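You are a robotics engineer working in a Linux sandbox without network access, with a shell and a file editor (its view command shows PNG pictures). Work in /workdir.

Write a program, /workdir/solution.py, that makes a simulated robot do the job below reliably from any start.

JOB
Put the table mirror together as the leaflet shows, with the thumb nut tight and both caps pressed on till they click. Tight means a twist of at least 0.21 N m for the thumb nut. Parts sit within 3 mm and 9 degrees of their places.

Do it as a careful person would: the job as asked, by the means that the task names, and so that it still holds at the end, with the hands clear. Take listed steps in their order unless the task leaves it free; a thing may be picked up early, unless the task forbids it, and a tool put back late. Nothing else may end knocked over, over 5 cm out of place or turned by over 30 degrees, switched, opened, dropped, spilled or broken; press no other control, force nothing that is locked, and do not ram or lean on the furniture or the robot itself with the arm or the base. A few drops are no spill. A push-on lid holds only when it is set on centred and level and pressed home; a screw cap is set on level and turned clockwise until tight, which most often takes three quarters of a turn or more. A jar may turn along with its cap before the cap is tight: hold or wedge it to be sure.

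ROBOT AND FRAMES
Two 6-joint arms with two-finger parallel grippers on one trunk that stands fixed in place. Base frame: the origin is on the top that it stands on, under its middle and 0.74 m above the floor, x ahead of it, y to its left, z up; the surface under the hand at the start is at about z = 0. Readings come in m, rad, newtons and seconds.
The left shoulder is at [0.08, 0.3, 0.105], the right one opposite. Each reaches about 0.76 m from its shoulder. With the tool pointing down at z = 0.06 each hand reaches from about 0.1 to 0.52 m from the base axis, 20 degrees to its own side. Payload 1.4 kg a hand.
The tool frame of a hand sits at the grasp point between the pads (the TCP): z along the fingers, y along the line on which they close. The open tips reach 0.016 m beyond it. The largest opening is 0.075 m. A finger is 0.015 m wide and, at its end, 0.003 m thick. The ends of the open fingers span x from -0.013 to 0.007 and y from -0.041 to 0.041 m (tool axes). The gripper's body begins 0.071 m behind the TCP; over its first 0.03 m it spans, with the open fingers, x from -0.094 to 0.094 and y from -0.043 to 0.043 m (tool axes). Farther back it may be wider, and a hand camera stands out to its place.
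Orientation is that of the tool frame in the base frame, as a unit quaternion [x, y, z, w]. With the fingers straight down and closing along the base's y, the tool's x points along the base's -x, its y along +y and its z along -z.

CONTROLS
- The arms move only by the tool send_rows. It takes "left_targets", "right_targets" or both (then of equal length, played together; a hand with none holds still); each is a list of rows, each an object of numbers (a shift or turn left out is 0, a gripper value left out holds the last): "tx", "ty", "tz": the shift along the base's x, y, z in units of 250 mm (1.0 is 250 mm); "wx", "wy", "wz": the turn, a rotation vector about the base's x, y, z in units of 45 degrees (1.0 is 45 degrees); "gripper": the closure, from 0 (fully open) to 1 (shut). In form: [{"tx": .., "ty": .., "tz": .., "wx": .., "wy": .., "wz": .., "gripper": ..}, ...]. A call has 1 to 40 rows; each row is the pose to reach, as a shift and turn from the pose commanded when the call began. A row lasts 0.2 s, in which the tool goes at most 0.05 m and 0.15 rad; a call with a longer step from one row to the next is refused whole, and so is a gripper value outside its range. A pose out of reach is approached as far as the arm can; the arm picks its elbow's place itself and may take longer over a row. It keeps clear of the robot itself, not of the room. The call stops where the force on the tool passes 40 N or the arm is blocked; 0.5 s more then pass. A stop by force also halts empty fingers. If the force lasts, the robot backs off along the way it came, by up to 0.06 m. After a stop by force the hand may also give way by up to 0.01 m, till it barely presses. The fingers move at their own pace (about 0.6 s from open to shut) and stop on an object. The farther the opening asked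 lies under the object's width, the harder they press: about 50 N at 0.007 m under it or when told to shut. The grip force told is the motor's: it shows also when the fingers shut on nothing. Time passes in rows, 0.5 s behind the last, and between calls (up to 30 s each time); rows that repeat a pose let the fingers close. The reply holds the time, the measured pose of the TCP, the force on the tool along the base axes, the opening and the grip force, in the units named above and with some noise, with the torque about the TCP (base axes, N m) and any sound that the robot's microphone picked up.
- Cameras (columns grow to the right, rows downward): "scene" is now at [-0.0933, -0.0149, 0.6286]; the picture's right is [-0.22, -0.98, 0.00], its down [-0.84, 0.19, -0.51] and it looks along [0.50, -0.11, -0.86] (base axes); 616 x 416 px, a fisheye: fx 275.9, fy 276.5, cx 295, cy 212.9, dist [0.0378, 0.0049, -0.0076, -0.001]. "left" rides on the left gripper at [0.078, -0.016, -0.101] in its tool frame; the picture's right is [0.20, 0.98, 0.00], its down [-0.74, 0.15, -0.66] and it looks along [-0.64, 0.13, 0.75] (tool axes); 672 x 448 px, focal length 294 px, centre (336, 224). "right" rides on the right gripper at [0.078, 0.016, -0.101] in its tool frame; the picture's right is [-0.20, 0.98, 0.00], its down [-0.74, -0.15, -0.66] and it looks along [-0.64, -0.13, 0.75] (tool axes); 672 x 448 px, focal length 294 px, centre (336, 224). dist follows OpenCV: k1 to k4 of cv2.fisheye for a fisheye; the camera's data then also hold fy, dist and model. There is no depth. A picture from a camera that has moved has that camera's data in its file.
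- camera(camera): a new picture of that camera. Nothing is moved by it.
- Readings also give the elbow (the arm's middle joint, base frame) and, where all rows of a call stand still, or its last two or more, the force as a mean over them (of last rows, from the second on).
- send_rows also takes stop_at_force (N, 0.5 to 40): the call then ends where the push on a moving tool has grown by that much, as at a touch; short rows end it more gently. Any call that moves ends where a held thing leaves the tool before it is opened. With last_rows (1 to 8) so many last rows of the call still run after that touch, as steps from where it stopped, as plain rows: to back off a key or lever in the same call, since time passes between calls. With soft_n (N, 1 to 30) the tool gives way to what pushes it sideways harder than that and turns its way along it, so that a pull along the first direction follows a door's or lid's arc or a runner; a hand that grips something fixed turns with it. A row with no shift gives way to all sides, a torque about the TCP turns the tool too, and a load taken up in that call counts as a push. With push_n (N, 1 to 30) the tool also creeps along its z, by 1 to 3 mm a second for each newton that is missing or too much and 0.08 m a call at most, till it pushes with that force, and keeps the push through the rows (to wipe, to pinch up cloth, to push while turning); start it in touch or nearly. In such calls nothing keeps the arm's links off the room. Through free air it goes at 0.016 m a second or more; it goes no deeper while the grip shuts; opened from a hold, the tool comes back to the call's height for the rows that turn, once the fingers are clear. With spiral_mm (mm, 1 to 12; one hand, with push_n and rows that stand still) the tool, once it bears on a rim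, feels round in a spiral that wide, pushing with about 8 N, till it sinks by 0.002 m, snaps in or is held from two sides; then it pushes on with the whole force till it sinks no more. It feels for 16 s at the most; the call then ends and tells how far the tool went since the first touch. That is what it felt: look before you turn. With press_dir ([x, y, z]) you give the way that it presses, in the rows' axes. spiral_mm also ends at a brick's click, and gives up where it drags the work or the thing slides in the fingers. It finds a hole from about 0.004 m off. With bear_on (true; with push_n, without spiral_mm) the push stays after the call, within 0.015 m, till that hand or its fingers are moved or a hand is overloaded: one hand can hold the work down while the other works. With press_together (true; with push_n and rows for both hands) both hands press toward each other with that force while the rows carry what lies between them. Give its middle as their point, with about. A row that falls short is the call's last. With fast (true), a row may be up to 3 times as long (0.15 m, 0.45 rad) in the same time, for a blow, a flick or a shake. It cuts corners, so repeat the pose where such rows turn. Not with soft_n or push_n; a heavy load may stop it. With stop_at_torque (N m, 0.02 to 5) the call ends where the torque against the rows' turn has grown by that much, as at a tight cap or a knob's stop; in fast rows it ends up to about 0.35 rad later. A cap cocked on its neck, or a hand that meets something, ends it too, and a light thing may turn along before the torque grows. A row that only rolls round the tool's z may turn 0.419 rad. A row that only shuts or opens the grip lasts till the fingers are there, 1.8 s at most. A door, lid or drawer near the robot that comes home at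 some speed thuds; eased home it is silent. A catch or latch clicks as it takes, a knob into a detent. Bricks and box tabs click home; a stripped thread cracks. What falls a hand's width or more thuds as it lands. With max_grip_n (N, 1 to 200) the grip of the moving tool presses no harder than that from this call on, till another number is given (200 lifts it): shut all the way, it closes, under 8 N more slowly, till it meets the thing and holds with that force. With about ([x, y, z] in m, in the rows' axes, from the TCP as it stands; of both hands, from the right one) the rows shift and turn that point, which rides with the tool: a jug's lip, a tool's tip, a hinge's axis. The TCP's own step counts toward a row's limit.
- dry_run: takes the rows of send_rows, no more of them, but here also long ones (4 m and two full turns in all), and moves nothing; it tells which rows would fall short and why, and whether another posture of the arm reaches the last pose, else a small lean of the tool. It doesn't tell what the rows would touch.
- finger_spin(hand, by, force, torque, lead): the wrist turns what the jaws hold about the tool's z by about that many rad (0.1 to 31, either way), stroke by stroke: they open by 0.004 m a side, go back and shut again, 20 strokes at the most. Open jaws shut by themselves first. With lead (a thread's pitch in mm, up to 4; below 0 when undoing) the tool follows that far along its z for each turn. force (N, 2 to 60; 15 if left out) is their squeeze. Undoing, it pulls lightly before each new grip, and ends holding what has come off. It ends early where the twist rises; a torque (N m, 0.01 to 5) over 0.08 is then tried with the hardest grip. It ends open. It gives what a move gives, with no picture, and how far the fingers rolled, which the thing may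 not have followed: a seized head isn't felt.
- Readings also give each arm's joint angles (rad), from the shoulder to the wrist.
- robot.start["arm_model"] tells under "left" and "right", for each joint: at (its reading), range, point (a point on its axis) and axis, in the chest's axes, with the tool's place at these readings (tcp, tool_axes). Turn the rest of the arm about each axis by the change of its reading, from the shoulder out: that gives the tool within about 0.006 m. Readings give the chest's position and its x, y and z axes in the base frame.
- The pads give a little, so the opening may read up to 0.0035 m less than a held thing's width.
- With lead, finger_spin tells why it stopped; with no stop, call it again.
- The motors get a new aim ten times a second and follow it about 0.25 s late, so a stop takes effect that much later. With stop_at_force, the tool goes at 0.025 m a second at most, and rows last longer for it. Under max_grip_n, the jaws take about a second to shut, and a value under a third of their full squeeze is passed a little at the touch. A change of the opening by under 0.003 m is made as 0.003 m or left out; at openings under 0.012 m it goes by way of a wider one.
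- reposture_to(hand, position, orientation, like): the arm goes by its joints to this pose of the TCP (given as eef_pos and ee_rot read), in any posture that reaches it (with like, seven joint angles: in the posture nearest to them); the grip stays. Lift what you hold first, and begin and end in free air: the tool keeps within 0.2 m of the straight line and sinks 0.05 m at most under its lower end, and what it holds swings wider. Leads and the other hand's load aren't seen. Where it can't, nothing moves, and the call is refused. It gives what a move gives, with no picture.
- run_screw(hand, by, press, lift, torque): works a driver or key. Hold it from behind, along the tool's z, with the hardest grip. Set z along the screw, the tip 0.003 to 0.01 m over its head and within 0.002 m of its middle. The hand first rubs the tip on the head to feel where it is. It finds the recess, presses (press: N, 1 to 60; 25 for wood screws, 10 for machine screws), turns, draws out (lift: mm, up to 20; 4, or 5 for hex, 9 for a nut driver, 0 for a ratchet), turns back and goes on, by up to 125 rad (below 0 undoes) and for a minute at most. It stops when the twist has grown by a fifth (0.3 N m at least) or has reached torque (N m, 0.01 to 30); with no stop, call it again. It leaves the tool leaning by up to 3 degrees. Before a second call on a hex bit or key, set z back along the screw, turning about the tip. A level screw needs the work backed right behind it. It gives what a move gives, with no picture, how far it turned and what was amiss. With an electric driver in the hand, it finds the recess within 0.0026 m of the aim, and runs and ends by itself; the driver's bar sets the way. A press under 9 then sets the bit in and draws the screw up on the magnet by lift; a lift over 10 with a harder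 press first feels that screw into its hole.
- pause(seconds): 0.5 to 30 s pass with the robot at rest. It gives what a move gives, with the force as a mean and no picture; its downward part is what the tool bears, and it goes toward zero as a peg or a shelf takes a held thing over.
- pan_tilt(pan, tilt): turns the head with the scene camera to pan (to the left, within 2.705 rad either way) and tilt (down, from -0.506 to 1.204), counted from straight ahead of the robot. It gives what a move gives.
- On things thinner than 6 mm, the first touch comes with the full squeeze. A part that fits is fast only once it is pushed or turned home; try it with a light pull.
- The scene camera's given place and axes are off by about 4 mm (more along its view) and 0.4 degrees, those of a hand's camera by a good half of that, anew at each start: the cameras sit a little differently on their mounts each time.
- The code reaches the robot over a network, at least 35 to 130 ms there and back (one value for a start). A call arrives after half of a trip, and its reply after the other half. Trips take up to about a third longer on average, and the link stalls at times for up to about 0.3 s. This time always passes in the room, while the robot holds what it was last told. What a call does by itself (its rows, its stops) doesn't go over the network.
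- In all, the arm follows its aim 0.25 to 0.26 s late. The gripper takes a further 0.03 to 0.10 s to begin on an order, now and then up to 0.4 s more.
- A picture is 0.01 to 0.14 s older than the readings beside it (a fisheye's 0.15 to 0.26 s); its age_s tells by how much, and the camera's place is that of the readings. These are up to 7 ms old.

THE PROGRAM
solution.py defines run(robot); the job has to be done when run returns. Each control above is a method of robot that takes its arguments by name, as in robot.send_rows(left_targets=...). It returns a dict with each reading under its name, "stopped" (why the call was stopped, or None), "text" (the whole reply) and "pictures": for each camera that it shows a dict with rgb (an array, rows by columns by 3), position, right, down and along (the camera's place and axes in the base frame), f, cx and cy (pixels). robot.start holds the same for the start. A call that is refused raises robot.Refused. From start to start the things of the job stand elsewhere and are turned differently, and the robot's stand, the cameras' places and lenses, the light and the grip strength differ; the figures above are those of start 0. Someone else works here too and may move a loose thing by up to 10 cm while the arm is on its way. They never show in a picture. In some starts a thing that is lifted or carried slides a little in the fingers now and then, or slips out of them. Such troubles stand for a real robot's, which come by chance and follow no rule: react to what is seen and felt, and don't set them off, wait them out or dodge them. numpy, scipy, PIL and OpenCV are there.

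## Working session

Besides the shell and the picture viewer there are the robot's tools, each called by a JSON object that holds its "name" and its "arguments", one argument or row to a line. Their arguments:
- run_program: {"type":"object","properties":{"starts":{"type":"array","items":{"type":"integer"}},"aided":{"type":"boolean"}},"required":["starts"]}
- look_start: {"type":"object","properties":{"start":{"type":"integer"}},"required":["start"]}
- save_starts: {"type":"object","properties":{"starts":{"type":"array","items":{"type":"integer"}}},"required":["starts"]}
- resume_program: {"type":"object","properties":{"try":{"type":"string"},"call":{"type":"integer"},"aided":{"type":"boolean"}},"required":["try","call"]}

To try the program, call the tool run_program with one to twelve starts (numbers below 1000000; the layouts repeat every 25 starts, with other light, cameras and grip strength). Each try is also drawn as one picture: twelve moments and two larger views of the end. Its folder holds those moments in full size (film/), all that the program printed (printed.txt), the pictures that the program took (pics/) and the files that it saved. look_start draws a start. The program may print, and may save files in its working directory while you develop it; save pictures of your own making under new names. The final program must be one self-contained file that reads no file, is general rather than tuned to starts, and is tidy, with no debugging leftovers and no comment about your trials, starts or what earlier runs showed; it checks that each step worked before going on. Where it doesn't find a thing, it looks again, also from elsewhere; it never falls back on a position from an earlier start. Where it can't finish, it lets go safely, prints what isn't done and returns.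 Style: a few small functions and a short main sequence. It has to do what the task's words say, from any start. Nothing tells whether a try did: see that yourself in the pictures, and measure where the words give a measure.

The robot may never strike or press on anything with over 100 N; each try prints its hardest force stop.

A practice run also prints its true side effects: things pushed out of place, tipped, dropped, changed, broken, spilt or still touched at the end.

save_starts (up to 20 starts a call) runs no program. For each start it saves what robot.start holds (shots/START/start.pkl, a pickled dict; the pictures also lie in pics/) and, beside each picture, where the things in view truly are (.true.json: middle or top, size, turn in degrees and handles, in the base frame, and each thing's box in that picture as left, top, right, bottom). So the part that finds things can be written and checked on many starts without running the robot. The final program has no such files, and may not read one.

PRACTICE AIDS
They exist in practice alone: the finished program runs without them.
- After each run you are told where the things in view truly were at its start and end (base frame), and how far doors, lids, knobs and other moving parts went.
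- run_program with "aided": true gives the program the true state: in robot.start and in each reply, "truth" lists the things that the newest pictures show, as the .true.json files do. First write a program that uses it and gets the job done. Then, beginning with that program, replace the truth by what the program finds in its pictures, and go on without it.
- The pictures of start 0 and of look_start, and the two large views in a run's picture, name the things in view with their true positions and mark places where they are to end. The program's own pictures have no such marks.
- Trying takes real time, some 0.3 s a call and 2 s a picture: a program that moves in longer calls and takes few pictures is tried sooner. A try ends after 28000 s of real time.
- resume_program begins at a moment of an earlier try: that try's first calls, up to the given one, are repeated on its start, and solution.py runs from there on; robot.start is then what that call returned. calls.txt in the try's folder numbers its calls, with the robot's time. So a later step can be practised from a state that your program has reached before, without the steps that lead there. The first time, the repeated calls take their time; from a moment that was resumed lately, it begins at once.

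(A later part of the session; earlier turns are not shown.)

```bash
cd /workdir; cat src/j_skills.py src/k_main.py
```

```text
# ---------------------------------------------------------------- handling

EXITS = np.array([(0, 0, -1), (0.6, 0, -0.8), (1, 0, -0.2), (-0.6, 0, -0.8)])
SUNK = {"crossbar": 4, "nut": 9}  # a part is in once it is less than so many millimetres over its seat; else 5
COARSE, FAIR = spread([2.5, 2.5, 2], [2, 2, 3]), spread([1.6, 1.2, 1.2], [1.5, 1.5, 2.5])


def ranked(costs):
    """Where the finite costs are, the lowest first."""
    return np.argsort(costs, None)[:np.isfinite(costs).sum()]


def choices(world, name, costs):
    """Arms and styles of grasp by rising effort; after setbacks, in a somewhat shuffled order."""
    for k in ranked(costs + world.rng.uniform(0, 0.3 * max(world.setbacks - 1, 0), costs.shape))[:30]:
        yield world.arms[SIDES[k // costs.shape[1]]], k % costs.shape[1]
    raise Trouble(f"the {name} is out of reach")


def clear_way(room, arm, start, end, name):
    """Whether the hand, open for a part, can go straight from one pose to another."""
    return room.free(arm, arm.solve(line(start, end, 0.008)), 0, gape(name), other=PARK).all()


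def doorways(world, arm, tool, name):
    """Poses from which the open hand can go straight to a grasp, and to which it can withdraw."""
    room, exits = Room(world, world.poses()), np.r_[EXITS, [tool[2, :3]]]
    doors = tool @ frame(np.vstack([exits * depth for depth in (0.04, 0.055, 0.07, 0.085, 0.1, 0.03)]))
    for margin in (12 * MM, 6 * MM, 2 * MM):
        for door in doors[room.free(arm, arm.solve(doors), margin, [0, gape(name), OPEN], other=PARK)]:
            if clear_way(room, arm, tool, door, name):
                yield door


def way_in(world, arm, name, holds):
    """The easiest of these tool poses in a part's frame to which there is a free way, and its doorway; or None."""
    pose = world.belief.pose(name)
    costs = effort(arm, name, pose, holds, lift_for(world, name), Room(world, world.poses(name)))
    return next(((holds[k], door) for k in ranked(costs) for door in doorways(world, arm, pose @ holds[k], name)), None)


def withdraw(world, arm, name):
    """Opens the fingers and draws the hand back from a part."""
    world.grip(arm, gape(name))
    tool = world.belief.pose(arm.side)
    world.glide(arm, next(doorways(world, arm, tool, name), tool @ frame(-Z * 0.03)))


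def seize(world, arm, name):
    """Shuts the fingers, and makes sure that they have the part."""
    world.grip(arm, 0)
    if not -4 < arm.opening / MM - WIDTH[world.handle(name)] < 5:
        world.unsure.add(name)
        withdraw(world, arm, name)
        raise Trouble(f"the fingers have missed the {name}")


def raised(arm, tool, lift):
    """The pose so far above another, with as much to spare as the arm's reach allows."""
    poses = frame(np.outer(lift + np.array([0, 5, 10, 15]) * MM, Z)) @ tool
    return poses[(arm.room_to_move(arm.solve(poses[1:])) > 0.05).sum()]


def steer(world, arm, mover, goal, tolerance, *needed):
    """Looks and corrects till the tool or its load is at the goal, a function that gives the pose."""
    for looks in range(6):
        if arm.held:
            world.unsettle(arm.held, 1)
        world.look(arm, *needed)
        seen = world.belief.pose(mover)
        for attempt in range(6):
            if (abs(world.offset(mover, goal())) < tolerance * (1 + 0.2 * attempt)).all():
                if not attempt or norm(world.offset(mover, seen)[:2]) < looks * tolerance[0]:
                    return
                break
            world.glide(arm, goal() @ world.belief.relate(mover, arm.side)[0])
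    raise Trouble(f"the {arm.side} hand does not get to its place")


def reach_for(world, arm, name, holds):
    """Brings the open fingers round a part, in the easiest of these tool poses in its frame."""
    belief = world.belief
    for attempt in range(3):
        way = way_in(world, arm, name, holds)
        if way is None:
            raise Trouble(f"no free way to the {name}")
        hold, door = way
        if attempt and clear_way(Room(world, world.poses()), arm, belief.pose(arm.side), belief.pose(name) @ hold, name):
            break
        world.approach(arm, arm.solve(door), gape(name))
        world.look(arm, name)
    world.glide(arm, frame(Z * MM) @ belief.pose(name) @ hold)
    steer(world, arm, arm.side, lambda: belief.pose(name) @ hold, FAIR, name)
    return hold


def squaring(name, hold):
    """How a part swings between the closing pads till its flats lie on them."""
    flats = GRASPS[kind(name)][0, :, :3, 1] @ hold[:3, :3]
    turn = np.cross(flats[flats[:, 1].argmax()], Y) * (kind(name) in ("column", "nut", "cap"))
    return PADS @ frame(turn=turn) @ inv(PADS)


def pick(world, name, costs):
    """Takes a part and lifts it clear."""
    belief, styles = world.belief, styles_of(world, name)
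    arm, style = next((arm, k) for arm, k in choices(world, name, costs) if way_in(world, arm, name, styles[k]))
    hold, lift = reach_for(world, arm, name, styles[style]), lift_for(world, name)
    world.handled.add(name)
    seize(world, arm, name)
    arm.held, swing = name, squaring(name, hold)
    belief.attach(name, arm.side)
    belief.value[name], hold = swing @ belief.value[name], hold @ inv(swing)
    belief.loosen(name, spread([0.7, 2, 0.7], [3, 1, 3]), hold)
    belief.insist(name, arm.side, hold, spread([9, 0.2, 9], [0.5, 9, 0.5]))
    world.glide(arm, raised(arm, belief.pose(arm.side), lift), pace=0.008)
    world.unsettle(name, 2)
    world.look(arm, name)
    return arm


def carry_effort(world, arm, poses, lift, room=None):
    """Effort of bringing the held part to these poses as it is held, for each turn that it allows."""
    return effort(arm, arm.held, poses[..., None, :, :], turns(arm.held) @ inv(world.belief.value[arm.held]), lift, room)


def bring(world, arm, pose, lift):
    """Carries the held part to above a pose."""
    costs = carry_effort(world, arm, pose, lift, Room(world, world.poses(arm.held)))
    costs = np.minimum(costs, carry_effort(world, arm, pose, lift) + 2 * BLIND)
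    if np.isinf(costs.min()):
        raise Trouble(f"the place for the {arm.held} is out of reach")
    tool = pose @ turns(arm.held)[costs.argmin()] @ inv(world.belief.value[arm.held])
    world.approach(arm, arm.solve(raised(arm, tool, lift)))


def lower(world, arm, goal, way, lag):
    """Lowers the held part bit by bit till it lags so far behind, then eases off."""
    belief, height = world.belief, way + 2 * MM
    tool = goal @ inv(belief.value[arm.held])
    while height > -2.5 * MM and belief.pose(arm.held)[2, 3] - goal[2, 3] < height + lag:
        height = max(height - (4 if height > way - 5 * MM else 10) * MM, -3 * MM)
        world.glide(arm, frame(Z * height) @ tool, pace=0.004, press=True)
    world.glide(arm, belief.pose(arm.side))


def release(world, arm, parent, pose):
    """Lets go of the held part, which should come to rest at this pose, withdraws and looks at it."""
    name, arm.held = arm.held, None
    world.last_seen[name] = pose[:3, 3]
    if parent:
        world.mount(name, parent, inv(world.belief.pose(parent)) @ pose)
    else:
        world.put(name, pose)
    withdraw(world, arm, name)
    world.look(arm, name)


def set_down(world, arm, spot, rest):
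    """Lets go of the held part at one pose on the table, from which it should settle into the other."""
    name = arm.held

    def goal():
        return turned_like(spot, world.belief.pose(name), name)

    bring(world, arm, spot, HOVER)
    steer(world, arm, name, lambda: frame(Z * 8 * MM) @ goal(), COARSE, name)
    lower(world, arm, goal(), 6 * MM, 3 * MM)
    release(world, arm, None, rest)


def insert(world, arm, parent, place, way):
    """Puts the held part into its place, a function that gives the pose, from so far above."""
    name, bases, sunk = arm.held, world.belief.lineage(parent), SUNK.get(kind(arm.held), 5)
    fine = spread([0.7, 0.7, 1.6], [1, 1, 0.7 * MM / shape_of(name).radius / DEG])

    def goal():
        return turned_like(place(), world.belief.pose(name), name)

    def within(aside, above):
        error = world.offset(name, goal())
        return norm(error[:2]) < aside * MM and error[2] < above * MM

    bring(world, arm, place(), way + HOVER)
    for _ in range(3):
        world.jostle(0.5)
        steer(world, arm, name, lambda: frame(Z * (way + 3 * MM)) @ goal(), fine, bases[-1], parent, name)
        lower(world, arm, goal(), way, 5 * MM)
        if not within(5, sunk):
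            if kind(name) != "cap":
                world.command(arm, [{}] * 3, push_n=5, spiral_mm=4, press_dir=[0, 0, -1])
            world.jostle(3)
            world.unsettle(name, 3)
            world.look(arm, bases[-1], parent, name)
        if within(5, sunk) or kind(name) == "cap" and within(1.4, 9):  # a cap slides down its bevel once it is let go
            world.jostle(1)
            return release(world, arm, parent, frame(Z * REST.get(kind(name), 0)) @ place())
        world.rise(arm, max(way + 4 * MM - world.offset(name, goal())[2], 3 * MM))
    raise Trouble(f"the {name} does not go into its place")


def halfway(world, arm, seats=None):
    """Where to let go of the held part and how it then rests, to be taken on to where these efforts apply."""
    name, room, options = arm.held, Room(world, world.poses(arm.held)), [(np.inf,)]
    ways, spare = RESTS[kind(name)]

    def total(places, loose, rest, room=None):
        onward = efforts(world, name, places @ rest, HOVER, room)
        onward = 0 if seats is None else np.minimum(least(onward + seats), least(onward) + 3 * RELAY)
        return carry_effort(world, arm, places @ loose, HOVER, room).min(-1) + onward

    for (tip, yaw), tilt in itertools.product(ways, sorted({0, spare, -spare}, key=abs)):
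        loose, rest = resting(name, tip + tilt, yaw), resting(name, tip, yaw)
        places = spots(world, name, room, np.arange(0, 360 if tip or tilt else 360 / shape_of(name).symmetry, 30), rest)
        places = world.rng.permutation(places[np.isfinite(carry_effort(world, arm, places @ loose, HOVER)).any(-1)])[:600]
        if len(places) and min(option[0] for option in options) > 3 * RELAY:
            places = places[np.argsort(total(places, loose, rest))[:80]]
            costs = total(places, loose, rest, room) + tip / 90 + abs(tilt) / 15
            options.append((costs.min(), places[costs.argmin()] @ loose, places[costs.argmin()] @ rest))
    cost, *poses = min(options, key=lambda option: option[0])
    if np.isinf(cost):
        raise Trouble(f"no free spot for the {name}")
    return poses


def fetch(world, step):
    """Gets a part into a grasp that suits its seat, setting it down on the way where need be."""
    lift, lean = SEATS[step][3] * MM + HOVER, {"nut": 25, "mirror": 60, "post": 55}.get(kind(step), 48) * DEG
    for _ in range(5):
        room = Room(world, world.poses(step))
        seats = seat_efforts(world, step, seat(world, step), room)
        if np.isinf(seats).all():
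            raise Trouble(f"the seat of the {step} is out of reach")
        onward = np.minimum(seats, least(seats) + (np.inf if step == "mirror" else 1.5 * RELAY))
        arm = world.holder() or pick(world, step, pick_efforts(world, step, world.poses(), thorough=True) + onward)
        if step == "mirror" or (-world.belief.value[step][2, 2] > np.cos(lean)
                                and carry_effort(world, arm, seat(world, step), lift, room).min() < least(seats) + 2 * RELAY):
            return arm
        set_down(world, arm, *halfway(world, arm, seats))
    raise Trouble(f"no grasp of the {step} suits its seat")


# ---------------------------------------------------------------- fastening

TWIST = 0.34  # N m beyond the arm's own friction: safely tight, and well short of stripping the thread
PITCH = 1 * MM / (2 * np.pi)
FINGERTIPS = np.concatenate(grasps("cap", 18, (0, 30, 60), (0, 15, 25, 35, 45), back=6.5)) @ frame(-X * 5 * MM)


def over_nut(world, yaws):
    """Tool poses that hold the nut when it is turned to these angles in the room."""
    middle = world.belief.pose("foot")[:3, 3] + Z * world.belief.value["nut"][2, 3]
    return frame(middle, np.multiply.outer(yaws, Z)) @ GRASPS["nut"][0, 0]


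def plan_stroke(world):
    """The arm, the angles at which its clockwise stroke begins and ends, and where its wrist is unrolled."""
    yaws, room, options = np.arange(0, 720, 15) * DEG, Room(world, world.poses("nut")), []
    for side, arm in world.arms.items():
        tools = over_nut(world, yaws)
        costs, rolls = effort(arm, "nut", tools, frame(), HOVER, room), abs(arm.solve(tools)[:, 5])
        for first, count in itertools.product(range(24), (4, 6, 8, 10, 12)):
            span = slice(first, first + count + 1)
            options.append((costs[span].mean() + rolls[span].min() - 0.1 * count, side,
                            yaws[first + count], yaws[first], yaws[span][rolls[span].argmin()]))
    cost, side, *angles = min(options)
    if np.isinf(cost):
        raise Trouble("no hand can turn the nut")
    return world.arms[side], *angles


def on_flats(world, yaw):
    """The nearest angle at which the pads lie on flats of the nut."""
    return yaw + (unframe(world.belief.pose("nut"))[5] - yaw + 15 * DEG) % (30 * DEG) - 15 * DEG


def swivel(world, arm, start, end, push=0, pace=0.12, **options):
    """Turns the hand about the nut's axis while pushing down. Gives the reply."""
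    path = arm.solve(over_nut(world, np.linspace(start, end, 2 + int(abs(end - start) / pace))[1:]))
    return world.follow(arm, [angles + arm.give(angles, push) for angles in path], press=push > 0, **options)


def let_go_of_nut(world, arm, start):
    """Opens the fingers after a turn that began at this angle. Gives the angle at which it ended."""
    belief, near = world.belief, start - np.pi / 2
    yaw = near - world.offset(arm.side, over_nut(world, near))[5]
    height = max(belief.value["nut"][2, 3] + (yaw - start) * PITCH, seat_on_parent("nut")[2, 3])
    world.mount("nut", "foot", frame(Z * height, Z * (yaw - unframe(belief.pose("foot"))[5])))
    swivel(world, arm, yaw, yaw, opening=gape("nut"))
    belief.loosen("foot", spread([1, 1, 0], [0, 0, 3]))
    world.unsettle("crossbar", 1)
    return yaw


def run_down(world, arm, start, end, wary):
    """Turns the nut till the twist rises, if wary in pieces, as the foot may turn along. Gives whether it rose."""
    swivel(world, arm, start, start, 4)
    stops = np.linspace(start, end, 2 + wary * int((start - end) / (30 * DEG)))
    for piece in zip(stops, stops[1:]):
        reply = swivel(world, arm, *piece, 4, 0.07 if wary else 0.12, stop_at_torque=0.2)
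        if reply["stopped"] or reply[arm.side + "_moment"][2] > 0.19:
            return True
    return False


def cinch(world, arm, start, yaw):
    """Turns the nut in small steps while feeling the twist. Gives the last angle and whether it is tight."""
    def step(k, push):
        return swivel(world, arm, yaw - 2 * DEG * (k - 1), yaw - 2 * DEG * k, push)[arm.side + "_moment"][2]

    swivel(world, arm, start, yaw + 10 * DEG)
    friction = np.mean([step(k, 0) for k in range(-4, 1)][1:])
    world.grip(arm, 0)
    for k in range(24):
        twist = step(k, min(6 + 0.6 * k, 14)) - friction
        if twist > TWIST or k > 7 and twist < 0.08:
            break
    return let_go_of_nut(world, arm, yaw), twist > TWIST


def tighten(world):
    """Runs the nut down stroke by stroke, and tightens it."""
    def above_seat():
        return world.offset("nut", seat(world, "nut"))[2]

    arm, first, last, unrolled = plan_stroke(world)
    yaw = on_flats(world, first - 10 * DEG)
    reach_for(world, arm, "nut", inv(world.belief.pose("nut")) @ over_nut(world, np.array([yaw])))
    for stroke in range(int(10 * 2 * np.pi / (first - last))):
        seize(world, arm, "nut")
        stopped = run_down(world, arm, yaw, last, above_seat() < 1.7 * MM)
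        yaw, tight = let_go_of_nut(world, arm, yaw), False
        if stopped or stroke % 3 == 0:
            world.look(arm, "foot", "nut")
        if stopped and above_seat() < 3 * MM:
            yaw, tight = cinch(world, arm, yaw, on_flats(world, unrolled + 10 * DEG))
        if tight:
            withdraw(world, arm, "nut")
            return world.look(arm, "foot")
        end, yaw = yaw, on_flats(world, first - 10 * DEG)
        swivel(world, arm, end, yaw)
    raise Trouble("the nut does not get tight")


def press_home(world, name):
    """Presses a cap down with the shut fingers till it clicks."""
    belief, room = world.belief, Room(world, world.poses(name))
    costs = np.array([effort(arm, name, belief.pose(name), FINGERTIPS, 2 * HOVER, room) for arm in world.arms.values()])
    parked = [[norm(arm.angles() - PARK) < 0.1] for arm in world.arms.values()]
    arm, k = next(choices(world, name, costs + 0.3 * np.array(parked)))
    world.approach(arm, arm.solve(frame(Z * 2 * HOVER) @ belief.pose(name) @ FINGERTIPS[k]), 0)
    steer(world, arm, arm.side, lambda: frame(Z * 5 * MM) @ belief.pose(name) @ FINGERTIPS[k], FAIR, "foot", name)
    touch = belief.pose(name) @ FINGERTIPS[k]
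    world.glide(arm, frame(-Z * 2 * MM) @ touch, pace=0.003, press=True)
    for force in range(7, 36, 4):
        if not world.clicked:
            world.follow(arm, [arm.solve(touch) + arm.give(arm.solve(touch), force)], press=True)
    world.follow(arm, [arm.solve(touch)])
    world.rise(arm, 2 * HOVER)
    world.jostle(1)
    if not world.clicked:
        world.unsure.add(name)
        raise Trouble(f"the {name} has not clicked")


# ---------------------------------------------------------------- the job

def put_away(world):
    """Puts a held part back in its stand or on the table."""
    arm = world.holder()
    if arm and arm.held in STORED:
        stand, pose = STORED[arm.held]
        insert(world, arm, stand, lambda: world.belief.pose(stand) @ pose, DEPTH[stand] * MM)
    elif arm:
        set_down(world, arm, *halfway(world, arm))


def place_foot(world):
    """Stands the foot where the work that is left can be reached, or else that up to the nut."""
    put_away(world)
    steps, poses = [step for step in SEATS if step not in world.done], world.poses()
    site = choose_site(world, steps)
    if site is None and "nut" in steps:
        site = choose_site(world, steps[:steps.index("nut") + 1])
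    if site is None or np.allclose(site, poses["foot"]):
        return
    if np.allclose(site[:2, 3], poses["foot"][:2, 3]):
        return world.put("foot", site)
    costs = pick_efforts(world, "foot", poses) + pick_efforts(world, "foot", {**poses, "foot": site})
    set_down(world, pick(world, "foot", costs), site, site)


def is_seated(world, step):
    """Whether a part sits on its seat, but for the way that fastening takes it down."""
    above, upright = world.offset(step, seat(world, step))[2], world.belief.pose(step)[2, 2] > np.cos(8 * DEG)
    return (world.belief.parent[step] == SEATS[step][0] and above < REST.get(kind(step), 0) + 3.5 * MM
            and (upright or step == "mirror"))


def fit_part(world, step):
    """Puts a part on its seat, and fastens it if it is the nut or a cap. A cap that will not click is put on anew."""
    if world.holder() and world.holder().held != step:
        put_away(world)
    if not is_seated(world, step) or kind(step) == "cap" and world.setbacks % 3 == 2:
        insert(world, fetch(world, step), SEATS[step][0], lambda: seat(world, step), SEATS[step][3] * MM)
    if not is_seated(world, step):
        raise Trouble(f"the {step} does not sit right")
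    if step == "nut":
        tighten(world)
    if kind(step) == "cap" and not world.clicked:
        press_home(world, step)


def assemble(world):
    """Does the leaflet's steps in turn, looking round before each and trying again after a setback."""
    for _ in range(40):
        left = [step for step in STEPS if step not in world.done]
        if not left or world.setbacks > 5:
            return
        try:
            search(world)
            step = next(step for step in STEPS if step not in world.done)
            if step == "foot" or step in ("column", "post 1", "mirror") and not world.holder() and not is_seated(world, step):
                place_foot(world)
            if step != "foot":
                fit_part(world, step)
            world.done.add(step)
            world.setbacks, world.clicked, world.guesses = 0, False, []
            print(f"done: {step}")
        except (Trouble, world.robot.Refused) as trouble:
            world.setbacks += 1
            print(f"setback: {trouble}")


def run(robot):
    world = World(robot)
    for stage in (wake_up, survey, assemble, put_away, World.park):
        try:
            stage(world)
        except (Trouble, robot.Refused) as trouble:
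            print(f"setback: {trouble}")
    left = [step for step in STEPS if step not in world.done]
    print("not done: " + ", ".join(left) if left else "the mirror is assembled")
```

```bash
cd /workdir; sed -n 4p /tmp/m0.txt | cut -c1-600; cat dev.py; cat x1.py; cat t_x.py; cat rp.py; ls tries 2>/dev/null | tail; ls
```

```text
3 38s 398 MB 9 195 [280 -40  90] 20.1 18.0|foo0|stay 16.5 16.5|col15|cro12|nut0|nut0|stay 11.7 11.7|pos115|pos215|stay 8.4 8.4|mir35|NO ROUTE, rising|NO ROUTE, rising|NO ROUTE, rising|no free way for the left arm|NO ROUTE, rising|cap130|out|cap230|out
import pickle,time,threading,os,sys,gzip
np.set_printoptions(precision=2,suppress=True,linewidth=170)
def truth_objs(truth):
    out={}; posts=[]; cnt={}
    for t in truth:
        n=t['name'].split()[-1]; c=np.array(t['centre'],float); R=Z*t['yaw']*DEG
        if n!='mirror': c[2]=0.008 if n=='post' else 0
        else: c[2]=0.080; out['rack']=frame([c[0],c[1],0],R)
        if n=='post': posts.append(c); Rp=R
        if n in('post','cap'): cnt[n]=cnt.get(n,0)+1; n=f'{n} {cnt[n]}'
        out[n]=frame(c,R)
    if len(posts)==2: out['holder']=frame([*np.mean(posts,0)[:2],0],Rp)
    return out
def overlay(view,names=None,sc=2,extra={}):
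    im=cv2.resize(view.rgb.astype(np.uint8),None,fx=sc,fy=sc,interpolation=cv2.INTER_CUBIC)
    for n,T in {**view.things,**extra}.items():
        if n.split()[0] in('palm','finger','stand') or (names and n not in names): continue
        P,N,rim=view.outline(n,T)[:3]
        for u,r in zip(view.project(carry(T,P)),rim):
            x,y=((u+0.5)*sc-0.5).round().astype(int); cv2.rectangle(im,(x,y),(x+(sc>2),y+(sc>2)),(0,255,0) if r else (255,0,255),-1)
    return im
def from_truth(w,things,noise=None):
    for n,T in truth_objs(things).items():
        if n in STORED: continue
        sy=shape_of(n).symmetry; w.put(n,T,spread([3,3,0.1],[0.1,0.1,{12:10,4:30}.get(sy,3)])); w.missing.discard(n); w.places.append(T[:3,3])
T00=time.time(); W=[]; WALL=collections.Counter(); SAVE=[False]
def watchdog(sec):
    def bye(): print('WATCHDOG',flush=True); os._exit(1)
    t=threading.Timer(sec,bye); t.daemon=True; t.start()
def six(x): return '['+' '.join(f'{v:.1f}' for v in x*np.r_[[1e3]*3,[1/DEG]*3])+']'
import builtins
def print(*a,**k):
    if SAVE[0]:
        with open('log.txt','a') as o: builtins.print(*a,file=o)
    t=' '.join(map(str,a))
    if not SAVE[0] or re.match(r'not done|the mirror is|WATCH|.\d+. (end|TROUBLE|REFUSED)',t): builtins.print(re.sub(r'@.*|{.*','',t)[:90] if SAVE[0] else t,flush=True)
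def say(*a): print(f'[{Proxy.n}]',*[six(x) if isinstance(x,np.ndarray) and x.shape==(6,) else x for x in a],flush=True)
def log(*a):
    if W: flush(W[0])
    say(*a)
class Proxy:
    n=0; pics=0; truth=None
    def __init__(s,robot): s.r=robot; s.start=robot.start; s.Refused=robot.Refused
    def __getattr__(s,k):
        f=getattr(s.r,k)
        def g(**kw):
            t0=time.time(); Proxy.n+=1
            try: o=f(**kw)
            except s.Refused as e: log('REFUSED',str(e)[:300]); raise
            WALL[k]+=time.time()-t0; WALL['n '+k]+=1
            if k=='camera': Proxy.truth=o.get('truth'); Proxy.pics+=1
            else: s.last=o
            t=o.get('text','')
            if k not in('camera','dry_run'):
                extra=[l for l in t.split('\n') if l and not re.match(r'(t|left_.*|right_.*|chest.*|head.*|truth.*):',l) and 'joints allow' not in l and 'stops so far' not in l]
                if o.get('stopped') or extra: log(k,'STOP' if o.get('stopped') else '',' | '.join(extra)[:400])
            return o
        return g
def state(w):
    b=w.belief
    return dict(n=Proxy.n,b=(b.value,b.parent,b.rows,b.cov),w={k:v for k,v in w.__dict__.items() if k not in('robot','belief','arms','last_view','extra','grip')},arms={s:{k:v for k,v in a.__dict__.items() if k!='belief'} for s,a in w.arms.items()})
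def checkpoint(w,label,**extra):
    if SAVE[0]: pickle.dump({**state(w),**extra},gzip.open(f'ck_{Proxy.n:03d}.pkl','wb',1)); log('CHECKPOINT',label,f'{time.time()-T00:.0f}s')
def rebuild(d,robot=None):
    w=World.__new__(World); w.__dict__.update(d['w']); w.robot=robot; b=w.belief=Belief(); b.value,b.parent,b.rows,b.cov=d['b']; w.arms={}
    for s,v in d['arms'].items(): a=Arm.__new__(Arm); a.__dict__.update(v); a.belief=b; w.arms[s]=b.arms[s]=a; a.__dict__.setdefault('snags',[]); a.__dict__.setdefault('refuge',a.q)
    w.__dict__.setdefault('guesses',[]); w.__dict__.setdefault('last_seen',{})
    w.extra=d; return w
def restore(robot,path):
    d=pickle.load(gzip.open(path)); w=rebuild(d,robot); Proxy.n=d['n']
    if robot:
        q=[a.q for a in w.arms.values()]
        if 'left_eef_pos' in robot.start: w.take(robot.start)
        log('restored',[((a.q-x)*1e3).round().tolist() for a,x in zip(w.arms.values(),q)])
    return w
def wrap(owner,name):
    def deco(f):
        old=owner[name] if isinstance(owner,dict) else getattr(owner,name)
        g=lambda *a,**k:f(old,*a,**k)
        owner.__setitem__(name,g) if isinstance(owner,dict) else setattr(owner,name,g)
    return deco
G=globals(); FITS=[]
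def short(n): return n[:3]+(n[-1] if ' ' in n else '')
@wrap(World,'seek')
def _(f,w,view,name,near):
    r=f(w,view,name,near)
    if r is not near: view.near=f'{near.share*99:.0f}>{norm((r.pose-near.pose)[:3,3])*1e3:.0f}mm>'
    return r
@wrap(World,'measure')
def _(f,w,view,name,*a):
    view.near=None; r=f(w,view,name,*a); fit=view.fits[name]
    if r is not None: view.notes=getattr(view,'notes',[])+[f"{'' if r else '!'}{short(name)} {view.near or ''}{fit.share*99:.0f}/{fit.count:.0f}"+('' if r or name not in view.things else f' p{view.presence(name):.1f}')]
    return r
def truth_error(w,name,truth):
    if name not in w.poses() or name in FIXED: return ''
    P=w.belief.pose(name); pts=shape_of(name).points; c=carry(P,(pts.min(0)+pts.max(0))[None]/2)[0]
    ts=[t for t in truth if t['name'].split()[-1]==kind(name)]
    if not ts: return ''
    t=min(ts,key=lambda t:norm(t['centre']-c)); e=(c-t['centre'])*1e3; arc=360/shape_of(name).symmetry
    dy=(np.degrees(np.arctan2(P[1,0],P[0,0]))-t['yaw']+arc/2)%arc-arc/2
    return f"{short(name)}({e[0]:.0f},{e[1]:.0f},{e[2]:.0f} y{dy:.0f} t{np.degrees(np.arccos(min(P[2,2],1))):.0f}/{t['tilt']})"
def flush(w):
    v=w.__dict__.pop('last_view',None)
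    if v is not None:
        e=' '.join(filter(None,[truth_error(w,n,v.truth) for n in getattr(v,'needed',[])])) if v.truth else ''
        print(f'[{v.n}] look',v.camera[0],' '.join(getattr(v,'notes',[])),'|',e,flush=True)
@wrap(World,'view')
def _(f,w,*a):
    flush(w); v=w.last_view=f(w,*a); v.n=Proxy.n; v.truth=Proxy.truth; W[:]=[w]
    if SAVE[0]:
        with open('looks.pkl','ab') as o: pickle.dump({**state(w),'camera':a[0],'pic':Proxy.pics,'truth':Proxy.truth},o)
    return v
@wrap(World,'look')
def _(f,w,arm,*needed):
    try: return f(w,arm,*needed)
    finally:
        if hasattr(w,'last_view'): w.last_view.needed=list(dict.fromkeys(needed)); flush(w)
@wrap(G,'best_guess')
def _(f,w,view,name):
    s,T=f(w,view,name)
    if s>0.4: say('guess',view.camera[0],name,round(s,2),'' if T is None else f'{T[:2,3]} up{T[2,2]:.0f}')
    return s,T
@wrap(G,'search')
def _(f,w):
    checkpoint(w,next((s for s in STEPS if s not in w.done),'')); return f(w)
@wrap(G,'steer')
def _(f,w,arm,mover,goal,*a):
    n=Proxy.n; f(w,arm,mover,goal,*a); log('steered',mover,w.offset(mover,goal()),Proxy.n-n,'calls')
@wrap(G,'lower')
def _(f,w,arm,goal,way,lag):
    f(w,arm,goal,way,lag); log('lowered',arm.held,w.offset(arm.held,goal))
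@wrap(G,'choices')
def _(f,w,name,costs):
    for arm,k in f(w,name,costs): log('choice',arm.side,k,f'{costs[SIDES.index(arm.side),k]:.1f}'); yield arm,k
@wrap(G,'seize')
def _(f,w,arm,name):
    g=w.grip
    def grip(a,o):
        g(a,o)
        if o==0 and not -4<a.opening/MM-WIDTH[w.handle(name)]<5: log('shut at',a.opening*1e3)
    w.grip=grip
    try: f(w,arm,name)
    finally: del w.grip
@wrap(World,'back_off')
def _(f,w,arm):
    log('NO ROUTE, rising'); return f(w,arm)
@wrap(G,'reach_for')
def _(f,w,arm,name,holds):
    w.hold=h=f(w,arm,name,holds); log('at',name,f'pitch {np.degrees(np.arcsin(-h[2,0])):.0f} roll {np.degrees(np.arcsin(h[2,1])):.0f} up {h[2,2]:.1f}'); return h
@wrap(G,'pick')
def _(f,w,name,costs):
    arm=f(w,name,costs); log('in hand',name,unframe(w.belief.value[name]@w.hold),f'w{arm.opening*1e3:.1f}'); return arm
@wrap(G,'release')
def _(f,w,arm,parent,pose):
    name=arm.held; f(w,arm,parent,pose); log('released',name,parent,w.offset(name,pose))
@wrap(G,'choose_site')
def _(f,w,steps):
    t=time.process_time(); s=f(w,steps); log('site','none' if s is None else 'stay' if np.allclose(s,w.belief.pose('foot')) else unframe(s),len(steps),f'{time.process_time()-t:.0f}s',' '.join(EFF[:1]+sorted(EFF,key=float)[:1])); EFF.clear(); return s
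EFF=[]
@wrap(G,'site_effort')
def _(f,*a):
    c=f(*a); EFF.append(f'{c:.1f}'); return c
@wrap(G,'halfway')
def _(f,w,*a):
    s=f(w,*a); log('halfway',unframe(s[0]),unframe(s[1])); return s
@wrap(G,'let_go_of_nut')
def _(f,w,arm,start):
    y=f(w,arm,start); log('stroke',f'{(y-start)/DEG:.0f}',f"z{w.offset('nut',seat(w,'nut'))[2]*1e3:.1f}",'M',*MOM); MOM.clear(); return y
MOM=[]
@wrap(G,'swivel')
def _(f,w,arm,start,end,*a,**k):
    r=f(w,arm,start,end,*a,**k)
    if end<start: MOM.append(r[arm.side+'_moment'][2])
    return r
@wrap(Trouble,'__init__')
def _(f,s,*a):
    import traceback; f(s,*a); log('TROUBLE',*a,'@','>'.join(x.name for x in traceback.extract_stack() if x.name not in('_','<lambda>','<module>'))[-90:])
@wrap(G,'run')
def _(f,robot):
    watchdog(2400); SAVE[0]=True; f(Proxy(robot)); log('end',f'{time.time()-T00:.0f}s cpu {time.process_time():.0f}',{k:round(v) for k,v in WALL.items()})
def run(robot):
    watchdog(600); robot=Proxy(robot); w=restore(robot,'/workdir/st246.pkl'); arm=w.arms['left']; b=w.belief; name='post 1'
    goal=lambda: turned_like(seat(w,name),b.pose(name),name)
    w.look(arm,'foot','crossbar',name); G0=goal(); tool=G0@inv(b.value[name]); q0=arm.q.copy()
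    def tell(tag,r): say(tag,w.offset(name,G0),'F',np.array(r['left_ft_force']),'M',np.array(r['left_moment']),'dq',((arm.q-q0)*1e3).round(),'hd',arm.heading)
    tell('rest',w.take(robot.pause(seconds=0.5)))
    for h in (23,21,19,17,15,12,9,6):
        tell(h,w.glide(arm,frame(Z*h*MM)@tool,pace=0.004,press=True))
    w.look(arm,'foot','crossbar',name); say('seen',w.offset(name,goal()))
    tell('ease',w.glide(arm,b.pose(arm.side)))
    w.look(arm,'foot','crossbar',name); say('seen',w.offset(name,goal()))
    release(w,arm,'crossbar',seat(w,name)); say('end',w.offset(name,goal()))
from rp import *
run='030_start246'; ims=[]
w,v=world_at(run,283); V0=w.belief.value['post 1'].copy(); cov0=w.belief.cov.copy()
for n in (281,283,287,307):
    w,v=world_at(run,n); b=w.belief; name='post 1'
    if n>283: b.value[name]=V0.copy(); w.unsettle(name,3); w.arrange(v)
    sv=b.saved(); out=[]
    for size in (0,3,9,20,30):
        w.recall(v,sv); w.unsettle(name,size); f=w.fit(v,name); d=unframe(inv(PADS)@b.relate('left',v.camera)[0]@f.pose@inv(V0)@PADS)
        out.append((f.share,f.pose)); print(n,size,f'{f.share:.2f} {f.count:.0f} ev {f.evidence:.0f}',six(d))
    w.recall(v,sv); sc=3
    ims+=[overlay(v,[name],sc,{name:p})[100*sc:360*sc,280*sc:370*sc] for p in (out[0][1],max(out,key=lambda o:o[0])[1])] if n!=287 else []
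ims=np.hstack(ims); show(np.uint8(255*(ims/255)**0.6))
"""replay helpers: load(run) -> dict n->state ; world_at(run,n) -> (w, view, pic)"""
import sys,json,glob,time
exec(open('/workdir/core.py').read()+open('/workdir/dev.py').read())
from PIL import Image
import functools
@functools.lru_cache(4)
def looks(run):
    out={}
    with open(f'/workdir/runs/{run}/looks.pkl','rb') as f:
        while True:
            try: p=f.tell(); d=pickle.load(f); out[d['n']]=p
            except EOFError: return out
def state_at(run,n):
    with open(f'/workdir/runs/{run}/looks.pkl','rb') as f: f.seek(looks(run)[n]); return pickle.load(f)
def picture(run,k):
    fs=[f for f in sorted(glob.glob(f'/workdir/runs/{run}/pics/*.png')) if not f.split('/')[-1].startswith('000_')]
    return pic_file(fs[k-1])
def pic_file(f):
    j=json.load(open(f[:-4]+'.json')); j['rgb']=np.array(Image.open(f).convert('RGB')); j['file']=f; return j
def fake_robot(run):
    class R:
        start={'pictures':{c:pic_file(f'/workdir/runs/{run}/pics/000_{c}.png') for c in('left','right','scene')}}
        class Refused(Exception): pass
    return R
def world_at(run,n):
    d=state_at(run,n); w=rebuild(d,fake_robot(run)); pic=picture(run,d['pic']); Proxy.n=n; Proxy.truth=d['truth']
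    return w,w.view(d['camera'],pic)
def crop(view,name,sc=5,half=45,names=None,extra={}):
    u=view.project(view.things[name][None,:3,3])[0].round().astype(int); im=overlay(view,names,sc,extra); raw=overlay(view,['x'],sc)
    def c(i): i=np.pad(i,((half*sc,)*2,(half*sc,)*2,(0,0))); x,y=np.clip(u,0,np.array(view.rgb.shape[1::-1])-1); return i[y*sc:(y+2*half)*sc,x*sc:(x+2*half)*sc]
    return np.vstack([c(raw),c(im)])
def show(ims,f='/tmp/a.png'): Image.fromarray(np.hstack(ims) if isinstance(ims,list) else ims).save(f)
def why(w,arm,angles,opening,margin=0.002,load=None):
    """which tests of Room.free fail"""
    out=[]; angles=angles[None]
    for n,p in {**w.poses(arm.held),'walls':None}.items():
        room=Room(w,{} if p is None else {n:p})
        if p is not None: room.maps[room.maps==1000]=0
        pts=carry(arm.tool_at(angles),np.vstack([(FINGER_POINTS + Y * width / 2) * [1, sign, 1] for width in np.ravel(opening) for sign in (-1, 1)]))
        m,r=arm.balls(angles); a=(room.above(pts,np.array([[margin]]))-margin+2*MM)[0]
        if a.min()<0: out.append(f'{n}: finger {a.min()*1e3:.0f} {(a<0).sum()}')
        for wide, deep in ((0.6, 1), (0.85, 0.8), (1, 0.53)):
            a=(room.above(m[:,4:],wide*(r[4:]+margin))-deep*(r[4:]+margin))[0]
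            if a.min()<0: out.append(f'{n}: balls {np.flatnonzero(a<0)+4} {a.min()*1e3:.0f}')
    m,r=arm.balls(angles); own=(norm(m[:,16:,None]-m[:,None,:6],axis=-1).min(2)-r[0]-r[16:])[0]
    return out,f'own {own.min()*1e3:.0f}',f'lee {arm.room_to_move(angles)[0]:.3f}'
ba0.pkl
ba0.py
build.py
cal0.pkl
cal0.py
cal1.py
core.py
core_v3.py
dev.py
dump.py
e1.py
ed.py
exp.py
exp1.py
exp2.py
exp3.py
exp4.py
exp5.py
exp6.py
kin.py
layouts.json
layouts.py
lg.sh
lib0.py
masks.pkl
mock.py
mock_drop.py
mock_move.py
mock_prep.py
mockst
movs.py
old
ov.py
ovs.py
pics
rp.py
runs
sheet.py
shots
solution.py
src
src_v1
src_v2
src_v3
src_v4
src_v5
st246.pkl
start0
t_c.py
t_cal.py
t_caps.py
t_det.py
t_dry.py
t_dry2.py
t_dry3.py
t_edges.py
t_f.py
t_far.py
t_far2.py
t_fit.py
t_guess.py
t_h.py
t_kp.py
t_noise.py
t_nut.py
t_nuts.py
t_off.py
t_palm.py
t_park.py
t_prof.py
t_route.py
t_seq.py
t_site.py
t_tight.py
t_tour.py
t_v.py
t_x.py
vis0.py
x1.py
x_dry.py
x_search.py
```

```bash
cd /workdir; cat src/i_search.py
```

```text
# ---------------------------------------------------------------- searching

# In the order of the search: the least score at which a thing counts as seen on the table.
SCORES = {"leaflet": 0.45, "foot": 0.7, "rack": 0.6, "holder": 0.7, "crossbar": 0.7, "mirror": 0.7, "post 1": 0.8,
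          "post 2": 0.8, "column": 0.85, "cap 1": 0.68, "cap 2": 0.68, "nut": 0.8}
TABLE = np.mgrid[0:0.8:0.02, -0.56:0.57:0.02, 0.01:1].reshape(3, -1).T
NEAR = 0.36


def rests(world, name):
    """The ways in which a thing may lie on the table. Only one that has been handled can have fallen over."""
    return [resting(name, *way) for way in RESTS[kind(name)][0]] if name in world.handled else [frame()]


def extent(name, pose):
    return norm(shape_of(name).hull @ pose[:2, :3].T, axis=1).max()


def rate_places(world, view, name, rest, riders):
    """Rated places all over the table at which the picture looks like a thing with what rides on it."""
    shape, back = shape_of(name), inv(view.pose)
    step = max(4 * MM, 0.8 * shape.grain)
    grid = np.mgrid[0:0.82:step, -0.6:0.6:step, 0:1].reshape(3, -1).T
    seen = carry(back, grid)
    grid = grid[view.inside(view.project(seen)) & (seen[:, 2] > 0.03) & (norm(seen, axis=1) < 2.2 * view.pose[2, 3])
                & ~behind_leaflet(world, grid) & (from_shoulders(world, grid) > 0.1)]
    arc, found = 2 * np.pi / (shape.symmetry if abs(rest[2, 2]) > 0.9 else 2), []
    rate, others = view.rater(name), [(view.rater(other), pose) for other, pose in riders.items()]
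    for turn in spin(np.arange(0, arc, 1.5 * step / extent(name, rest) if arc > 0.6 else arc)):
        places = grid[grid @ turn[:3, 1] > 0.2] if name == "leaflet" else grid
        shifts = places @ back[:3, :3].T
        ratings = rate(back @ turn @ rest, shifts)
        live = np.flatnonzero(ratings > 0.1)
        if others:
            ratings[live] += np.mean([other(back @ turn @ pose, shifts[live]) for other, pose in others], 0)
            ratings /= 2
        found += [(ratings[k], frame(places[k]) @ turn, rest) for k in live[np.argsort(-ratings[live])[:60]]]
    return found


def try_pose(view, name, pose, riders):
    """Fits a thing that is thought to rest on the table near a pose."""
    things, seen, grain = view.things, inv(view.pose) @ pose, shape_of(name).grain
    sigma = grain * np.array([1, 1, 0.01, 0.1, 0.1, min(1 / extent(name, pose), 40)])
    view.things = {**things, **{other: seen @ place for other, place in riders.items()}}
    fit = view.fit(name, seen, covariance(sigma, level(pose)), seen)
    view.things = things
    return fit or Fit(seen, None, 0.4, 0, -np.inf)


def convincing(world, name, fit):
    """Much else is grey like the nut, so most of its edges must show where it is large in a picture."""
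    return name != "nut" or fit.count < 50 or fit.share > 0.78 - 0.03 * world.setbacks


def best_guess(world, view, name):
    """The score and pose of what is most like a thing in a picture, by colour, size and edges."""
    riders = world.riders(name)
    found = [place for rest in rests(world, name) for place in rate_places(world, view, name, rest, riders)]
    guesses, remote = [(0, None)], Room.walls(world) & (name not in ("foot", *FIXED))
    while found and len(guesses) < 6:
        rating, place, rest = max(found, key=lambda option: option[0])
        found = [option for option in found if norm((option[1] - place)[:3, 3]) > 3 * shape_of(name).grain]
        fit = try_pose(view, name, place @ rest, riders)
        doubts = failures(world, name, place) + 2 * (not convincing(world, name, fit)) + remote[Room.cells(place[:3, 3])]
        guesses.append(((rating + fit.share / 2) * 0.7 ** doubts, view.pose @ fit.pose))
    return max(guesses, key=lambda guess: guess[0])


def likeliest_rest(world, view, name):
    """Of the ways in which a thing may lie where it is believed to be, the pose whose edges fit best."""
    ways, pose = rests(world, name), world.belief.pose(name)
    places = pose @ inv(max(ways, key=lambda way: way[2, :3] @ pose[2, :3])) @ spin(np.arange(4) * np.pi / 2)
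    fits = [try_pose(view, name, place @ way, {}) for place in places for way in ways]
    return view.pose @ max(fits, key=lambda fit: fit.evidence).pose


def failures(world, name, pose):
    """How often such a thing has already been guessed to be at this place."""
    return sum(other == kind(name) and norm((place - pose)[:3, 3]) < 0.03 for other, place in world.guesses)


def dropped_in(world, view, name):
    """Enters a lost part as sitting in its stand or on its seat, if the picture does not speak against that."""
    homes = [STORED[name]] if name in STORED else []
    if name in SEATS and world.done.issuperset(STEPS[:STEPS.index(name)]):
        parent = SEATS[name][0]
        homes.append((parent, inv(world.belief.pose(parent)) @ frame(Z * REST.get(kind(name), 0)) @ seat(world, name)))
    for parent, pose in homes:
        if parent in view.things and not failures(world, name, world.belief.pose(parent) @ pose):
            view.things[name] = view.things[parent] @ pose
            if view.presence(name) > 0.5:
                world.mount(name, parent, pose)
                return True
            del view.things[name]
    return False


def enter(world, view, name, pose):
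    """Enters a thing as seen on the table at this pose."""
    pose = turned_like(pose, world.belief.pose(name), name) if pose[2, 2] > 0.9 else pose
    world.put(name, pose, spread([30, 30, 0.1], [0.1, 0.1, 15]))
    world.belief.insist(view.camera, name, inv(view.pose) @ pose,
                        spread([4, 4, 99], [99, 99, min(0.25 / extent(name, pose), 15)]), level(pose))


def discover(world, view, name):
    """Enters a missing thing if the picture shows it. It stays in doubt till it has been seen from near."""
    if not (name in world.handled and dropped_in(world, view, name)):
        score, pose = best_guess(world, view, name)
        if score < SCORES[name] * 0.92 ** world.setbacks:
            return
        enter(world, view, name, pose)
    world.missing.remove(name)
    world.guesses.append((kind(name), world.belief.pose(name)))
    world.arrange(view)
    if shape_of(name).radius > 0.03:
        world.places.append(world.belief.pose(name)[:3, 3])
    if name != "leaflet":
        world.measure(view, name)
        world.unsure.add(name)


def confirmed(world, view, name, found):
    """Whether a look from near bears out a thing that is in doubt."""
    if world.belief.parent[name] is not None:
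        return found or view.presence(name) > (ABSENT if name in world.done else 0.7)
    if len(rests(world, name)) > 1:
        enter(world, view, name, likeliest_rest(world, view, name))
        found = world.measure(view, name, True)
    return found and view.presence(name) > ABSENT and convincing(world, name, view.fits[name])


def is_near(view, name):
    return name in view.things and norm(view.things[name][:3, 3]) < NEAR


def inspect(world, view):
    """Checks the known things against a picture. Only a look from near bears out one that is in doubt."""
    for name, found in world.measure_all(view, [name for name in world.unsure if is_near(view, name)]).items():
        if name not in view.things or found is None:
            continue
        if name in world.unsure and is_near(view, name):
            if confirmed(world, view, name, found):
                world.unsure.remove(name)
                world.places.append(world.belief.pose(name)[:3, 3])
                world.last_seen[name] = world.places[-1]
            else:
                world.lose(name)
        elif not found and world.belief.parent[name] is None and name not in FIXED:
            if name in world.unsure and view.presence(name) < ABSENT / 3:
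                world.lose(name)
            elif view.presence(name) < 2 * ABSENT:
                world.unsure.add(name)
        world.arrange(view)
    for name in SCORES:
        if name in world.missing:
            discover(world, view, name)


def clearness(view, points):
    """How well a view would show small things at these points, from 0 to 1."""
    points = carry(inv(view.pose), points)
    shows = view.visible(points) & (abs(view.project(points) - view.centre) < 0.87 * view.centre).all(1)
    return shows * np.interp(norm(points, axis=1), [0.3, NEAR, 0.6], [1, 0.6, 0.1])


def vantage(world, points, weights, sides=SIDES):
    """The arm and the posture from which its camera sees the most of these weighted points."""
    room, rng, options = Room(world, world.poses()), world.rng, [(0, sides[0], PARK)]
    lowest = 0.2 if world.missing & {"foot", *FIXED} else 0.14
    for side in sides:
        arm = world.arms[side]
        aims = points[rng.choice(len(points), 2000, p=weights / weights.sum())] - arm.pivots[0]
        angles = rng.uniform([-0.4, -0.8, 0.4, -0.5, 1.1, -1.6], [0.4, 1, 2.4, 0.3, 2.04, 1.6], (2000, 6))
        angles[:, 0] += np.arctan2(aims[:, 1], aims[:, 0]) * arm.axes[0, 2]
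        angles[:, 3] += np.pi - angles[:, 1] - angles[:, 2]
        angles = angles[abs(arm.tool_at(angles)[:, 2, 3] - lowest - 0.05) < 0.05]
        view = View(side + " camera", world.robot.start["pictures"][side])
        for posture in angles[room.free(arm, angles, 0.03, OPEN, world.load(arm), PARK)][:80]:
            world.arrange(view, posture)
            options.append((clearness(view, points) ** 2 @ weights * (0.3 if arm.held else 1), side, posture))
    _, side, posture = max(options, key=lambda option: option[0])
    return world.arms[side], posture


def worth_seeing(world, unseen):
    """Points to look at and their weights: round the things in doubt, and where a missing one may be."""
    points = []
    for name in sorted(world.unsure):
        pose = world.belief.pose(name)
        middle = carry(pose, shape_of(name).hull).mean(0)
        points.append(middle + ring(0.7 * extent(name, pose) + 0.012, 0.008, 8))
    weights = [np.full(8, 1 / 8)] * len(points)
    if world.missing:
        for name in world.missing & set(world.last_seen):
            unseen = unseen / (0.15 + norm((TABLE - world.last_seen[name])[:, :2], axis=1)) ** 2
        points, weights = points + [TABLE], weights + [2 * unseen / unseen.sum()]
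    return np.vstack(points), np.concatenate(weights)


def search(world):
    """Looks from ever new places till every thing is found and none is in doubt."""
    unseen, cameras = np.interp(from_shoulders(world, TABLE), [0.09, 0.12, 0.5, 0.7], [0, 1, 1, 0.02]), ["scene"]
    if world.missing:
        world.park()
        cameras += SIDES
    for _ in range(12):
        for camera in cameras:
            view = world.view(camera)
            inspect(world, view)
            unseen *= 1 - 0.9 * (view.visible(carry(inv(view.pose), TABLE)) if camera == "scene" else clearness(view, TABLE))
        if not world.missing and not world.unsure:
            return
        unseen *= (Room(world, world.poses()).above(TABLE, np.array(0.005)) > 0) + 0.02 * ~behind_leaflet(world, TABLE)
        arm, posture = vantage(world, *worth_seeing(world, unseen))
        world.approach(arm, posture, None if arm.held else OPEN)
        cameras = [arm.side] + ["scene"] * bool(world.missing)
    for name in world.unsure - world.done:
        world.lose(name)
    world.unsure.clear()
    if world.missing:
        raise Trouble("not found: " + ", ".join(sorted(world.missing)))


def survey(world):
    """Shows the things to each hand's camera from several sides, which tells the errors of its arm."""
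    search(world)
    points = np.array([pose[:3, 3] + Z * 0.03 for pose in world.poses("leaflet").values()])
    for side, arm in world.arms.items():
        weights = np.ones(len(points))
        for _ in range(3):
            world.approach(arm, vantage(world, points, weights, [side])[1], OPEN)
            view = world.view(side)
            world.measure_all(view)
            weights *= 1 - 0.7 * clearness(view, points)


def wake_up(world):
    """Clears the view, and learns how much the joints drag and where the hands' cameras sit."""
    world.take(world.robot.pan_tilt(pan=0, tilt=1.05))
    for side, arm in world.arms.items():
        world.follow(arm, np.linspace(arm.solve(frame(Z * 0.025) @ world.belief.pose(side)), PARK, 8))
        for sign in (1, -1, 1, -1, 1, 0):
            world.follow(arm, [PARK + 0.025 * sign])
        view = world.view(side)
        view.things = {}
        world.measure(view, "hand " + side)
```

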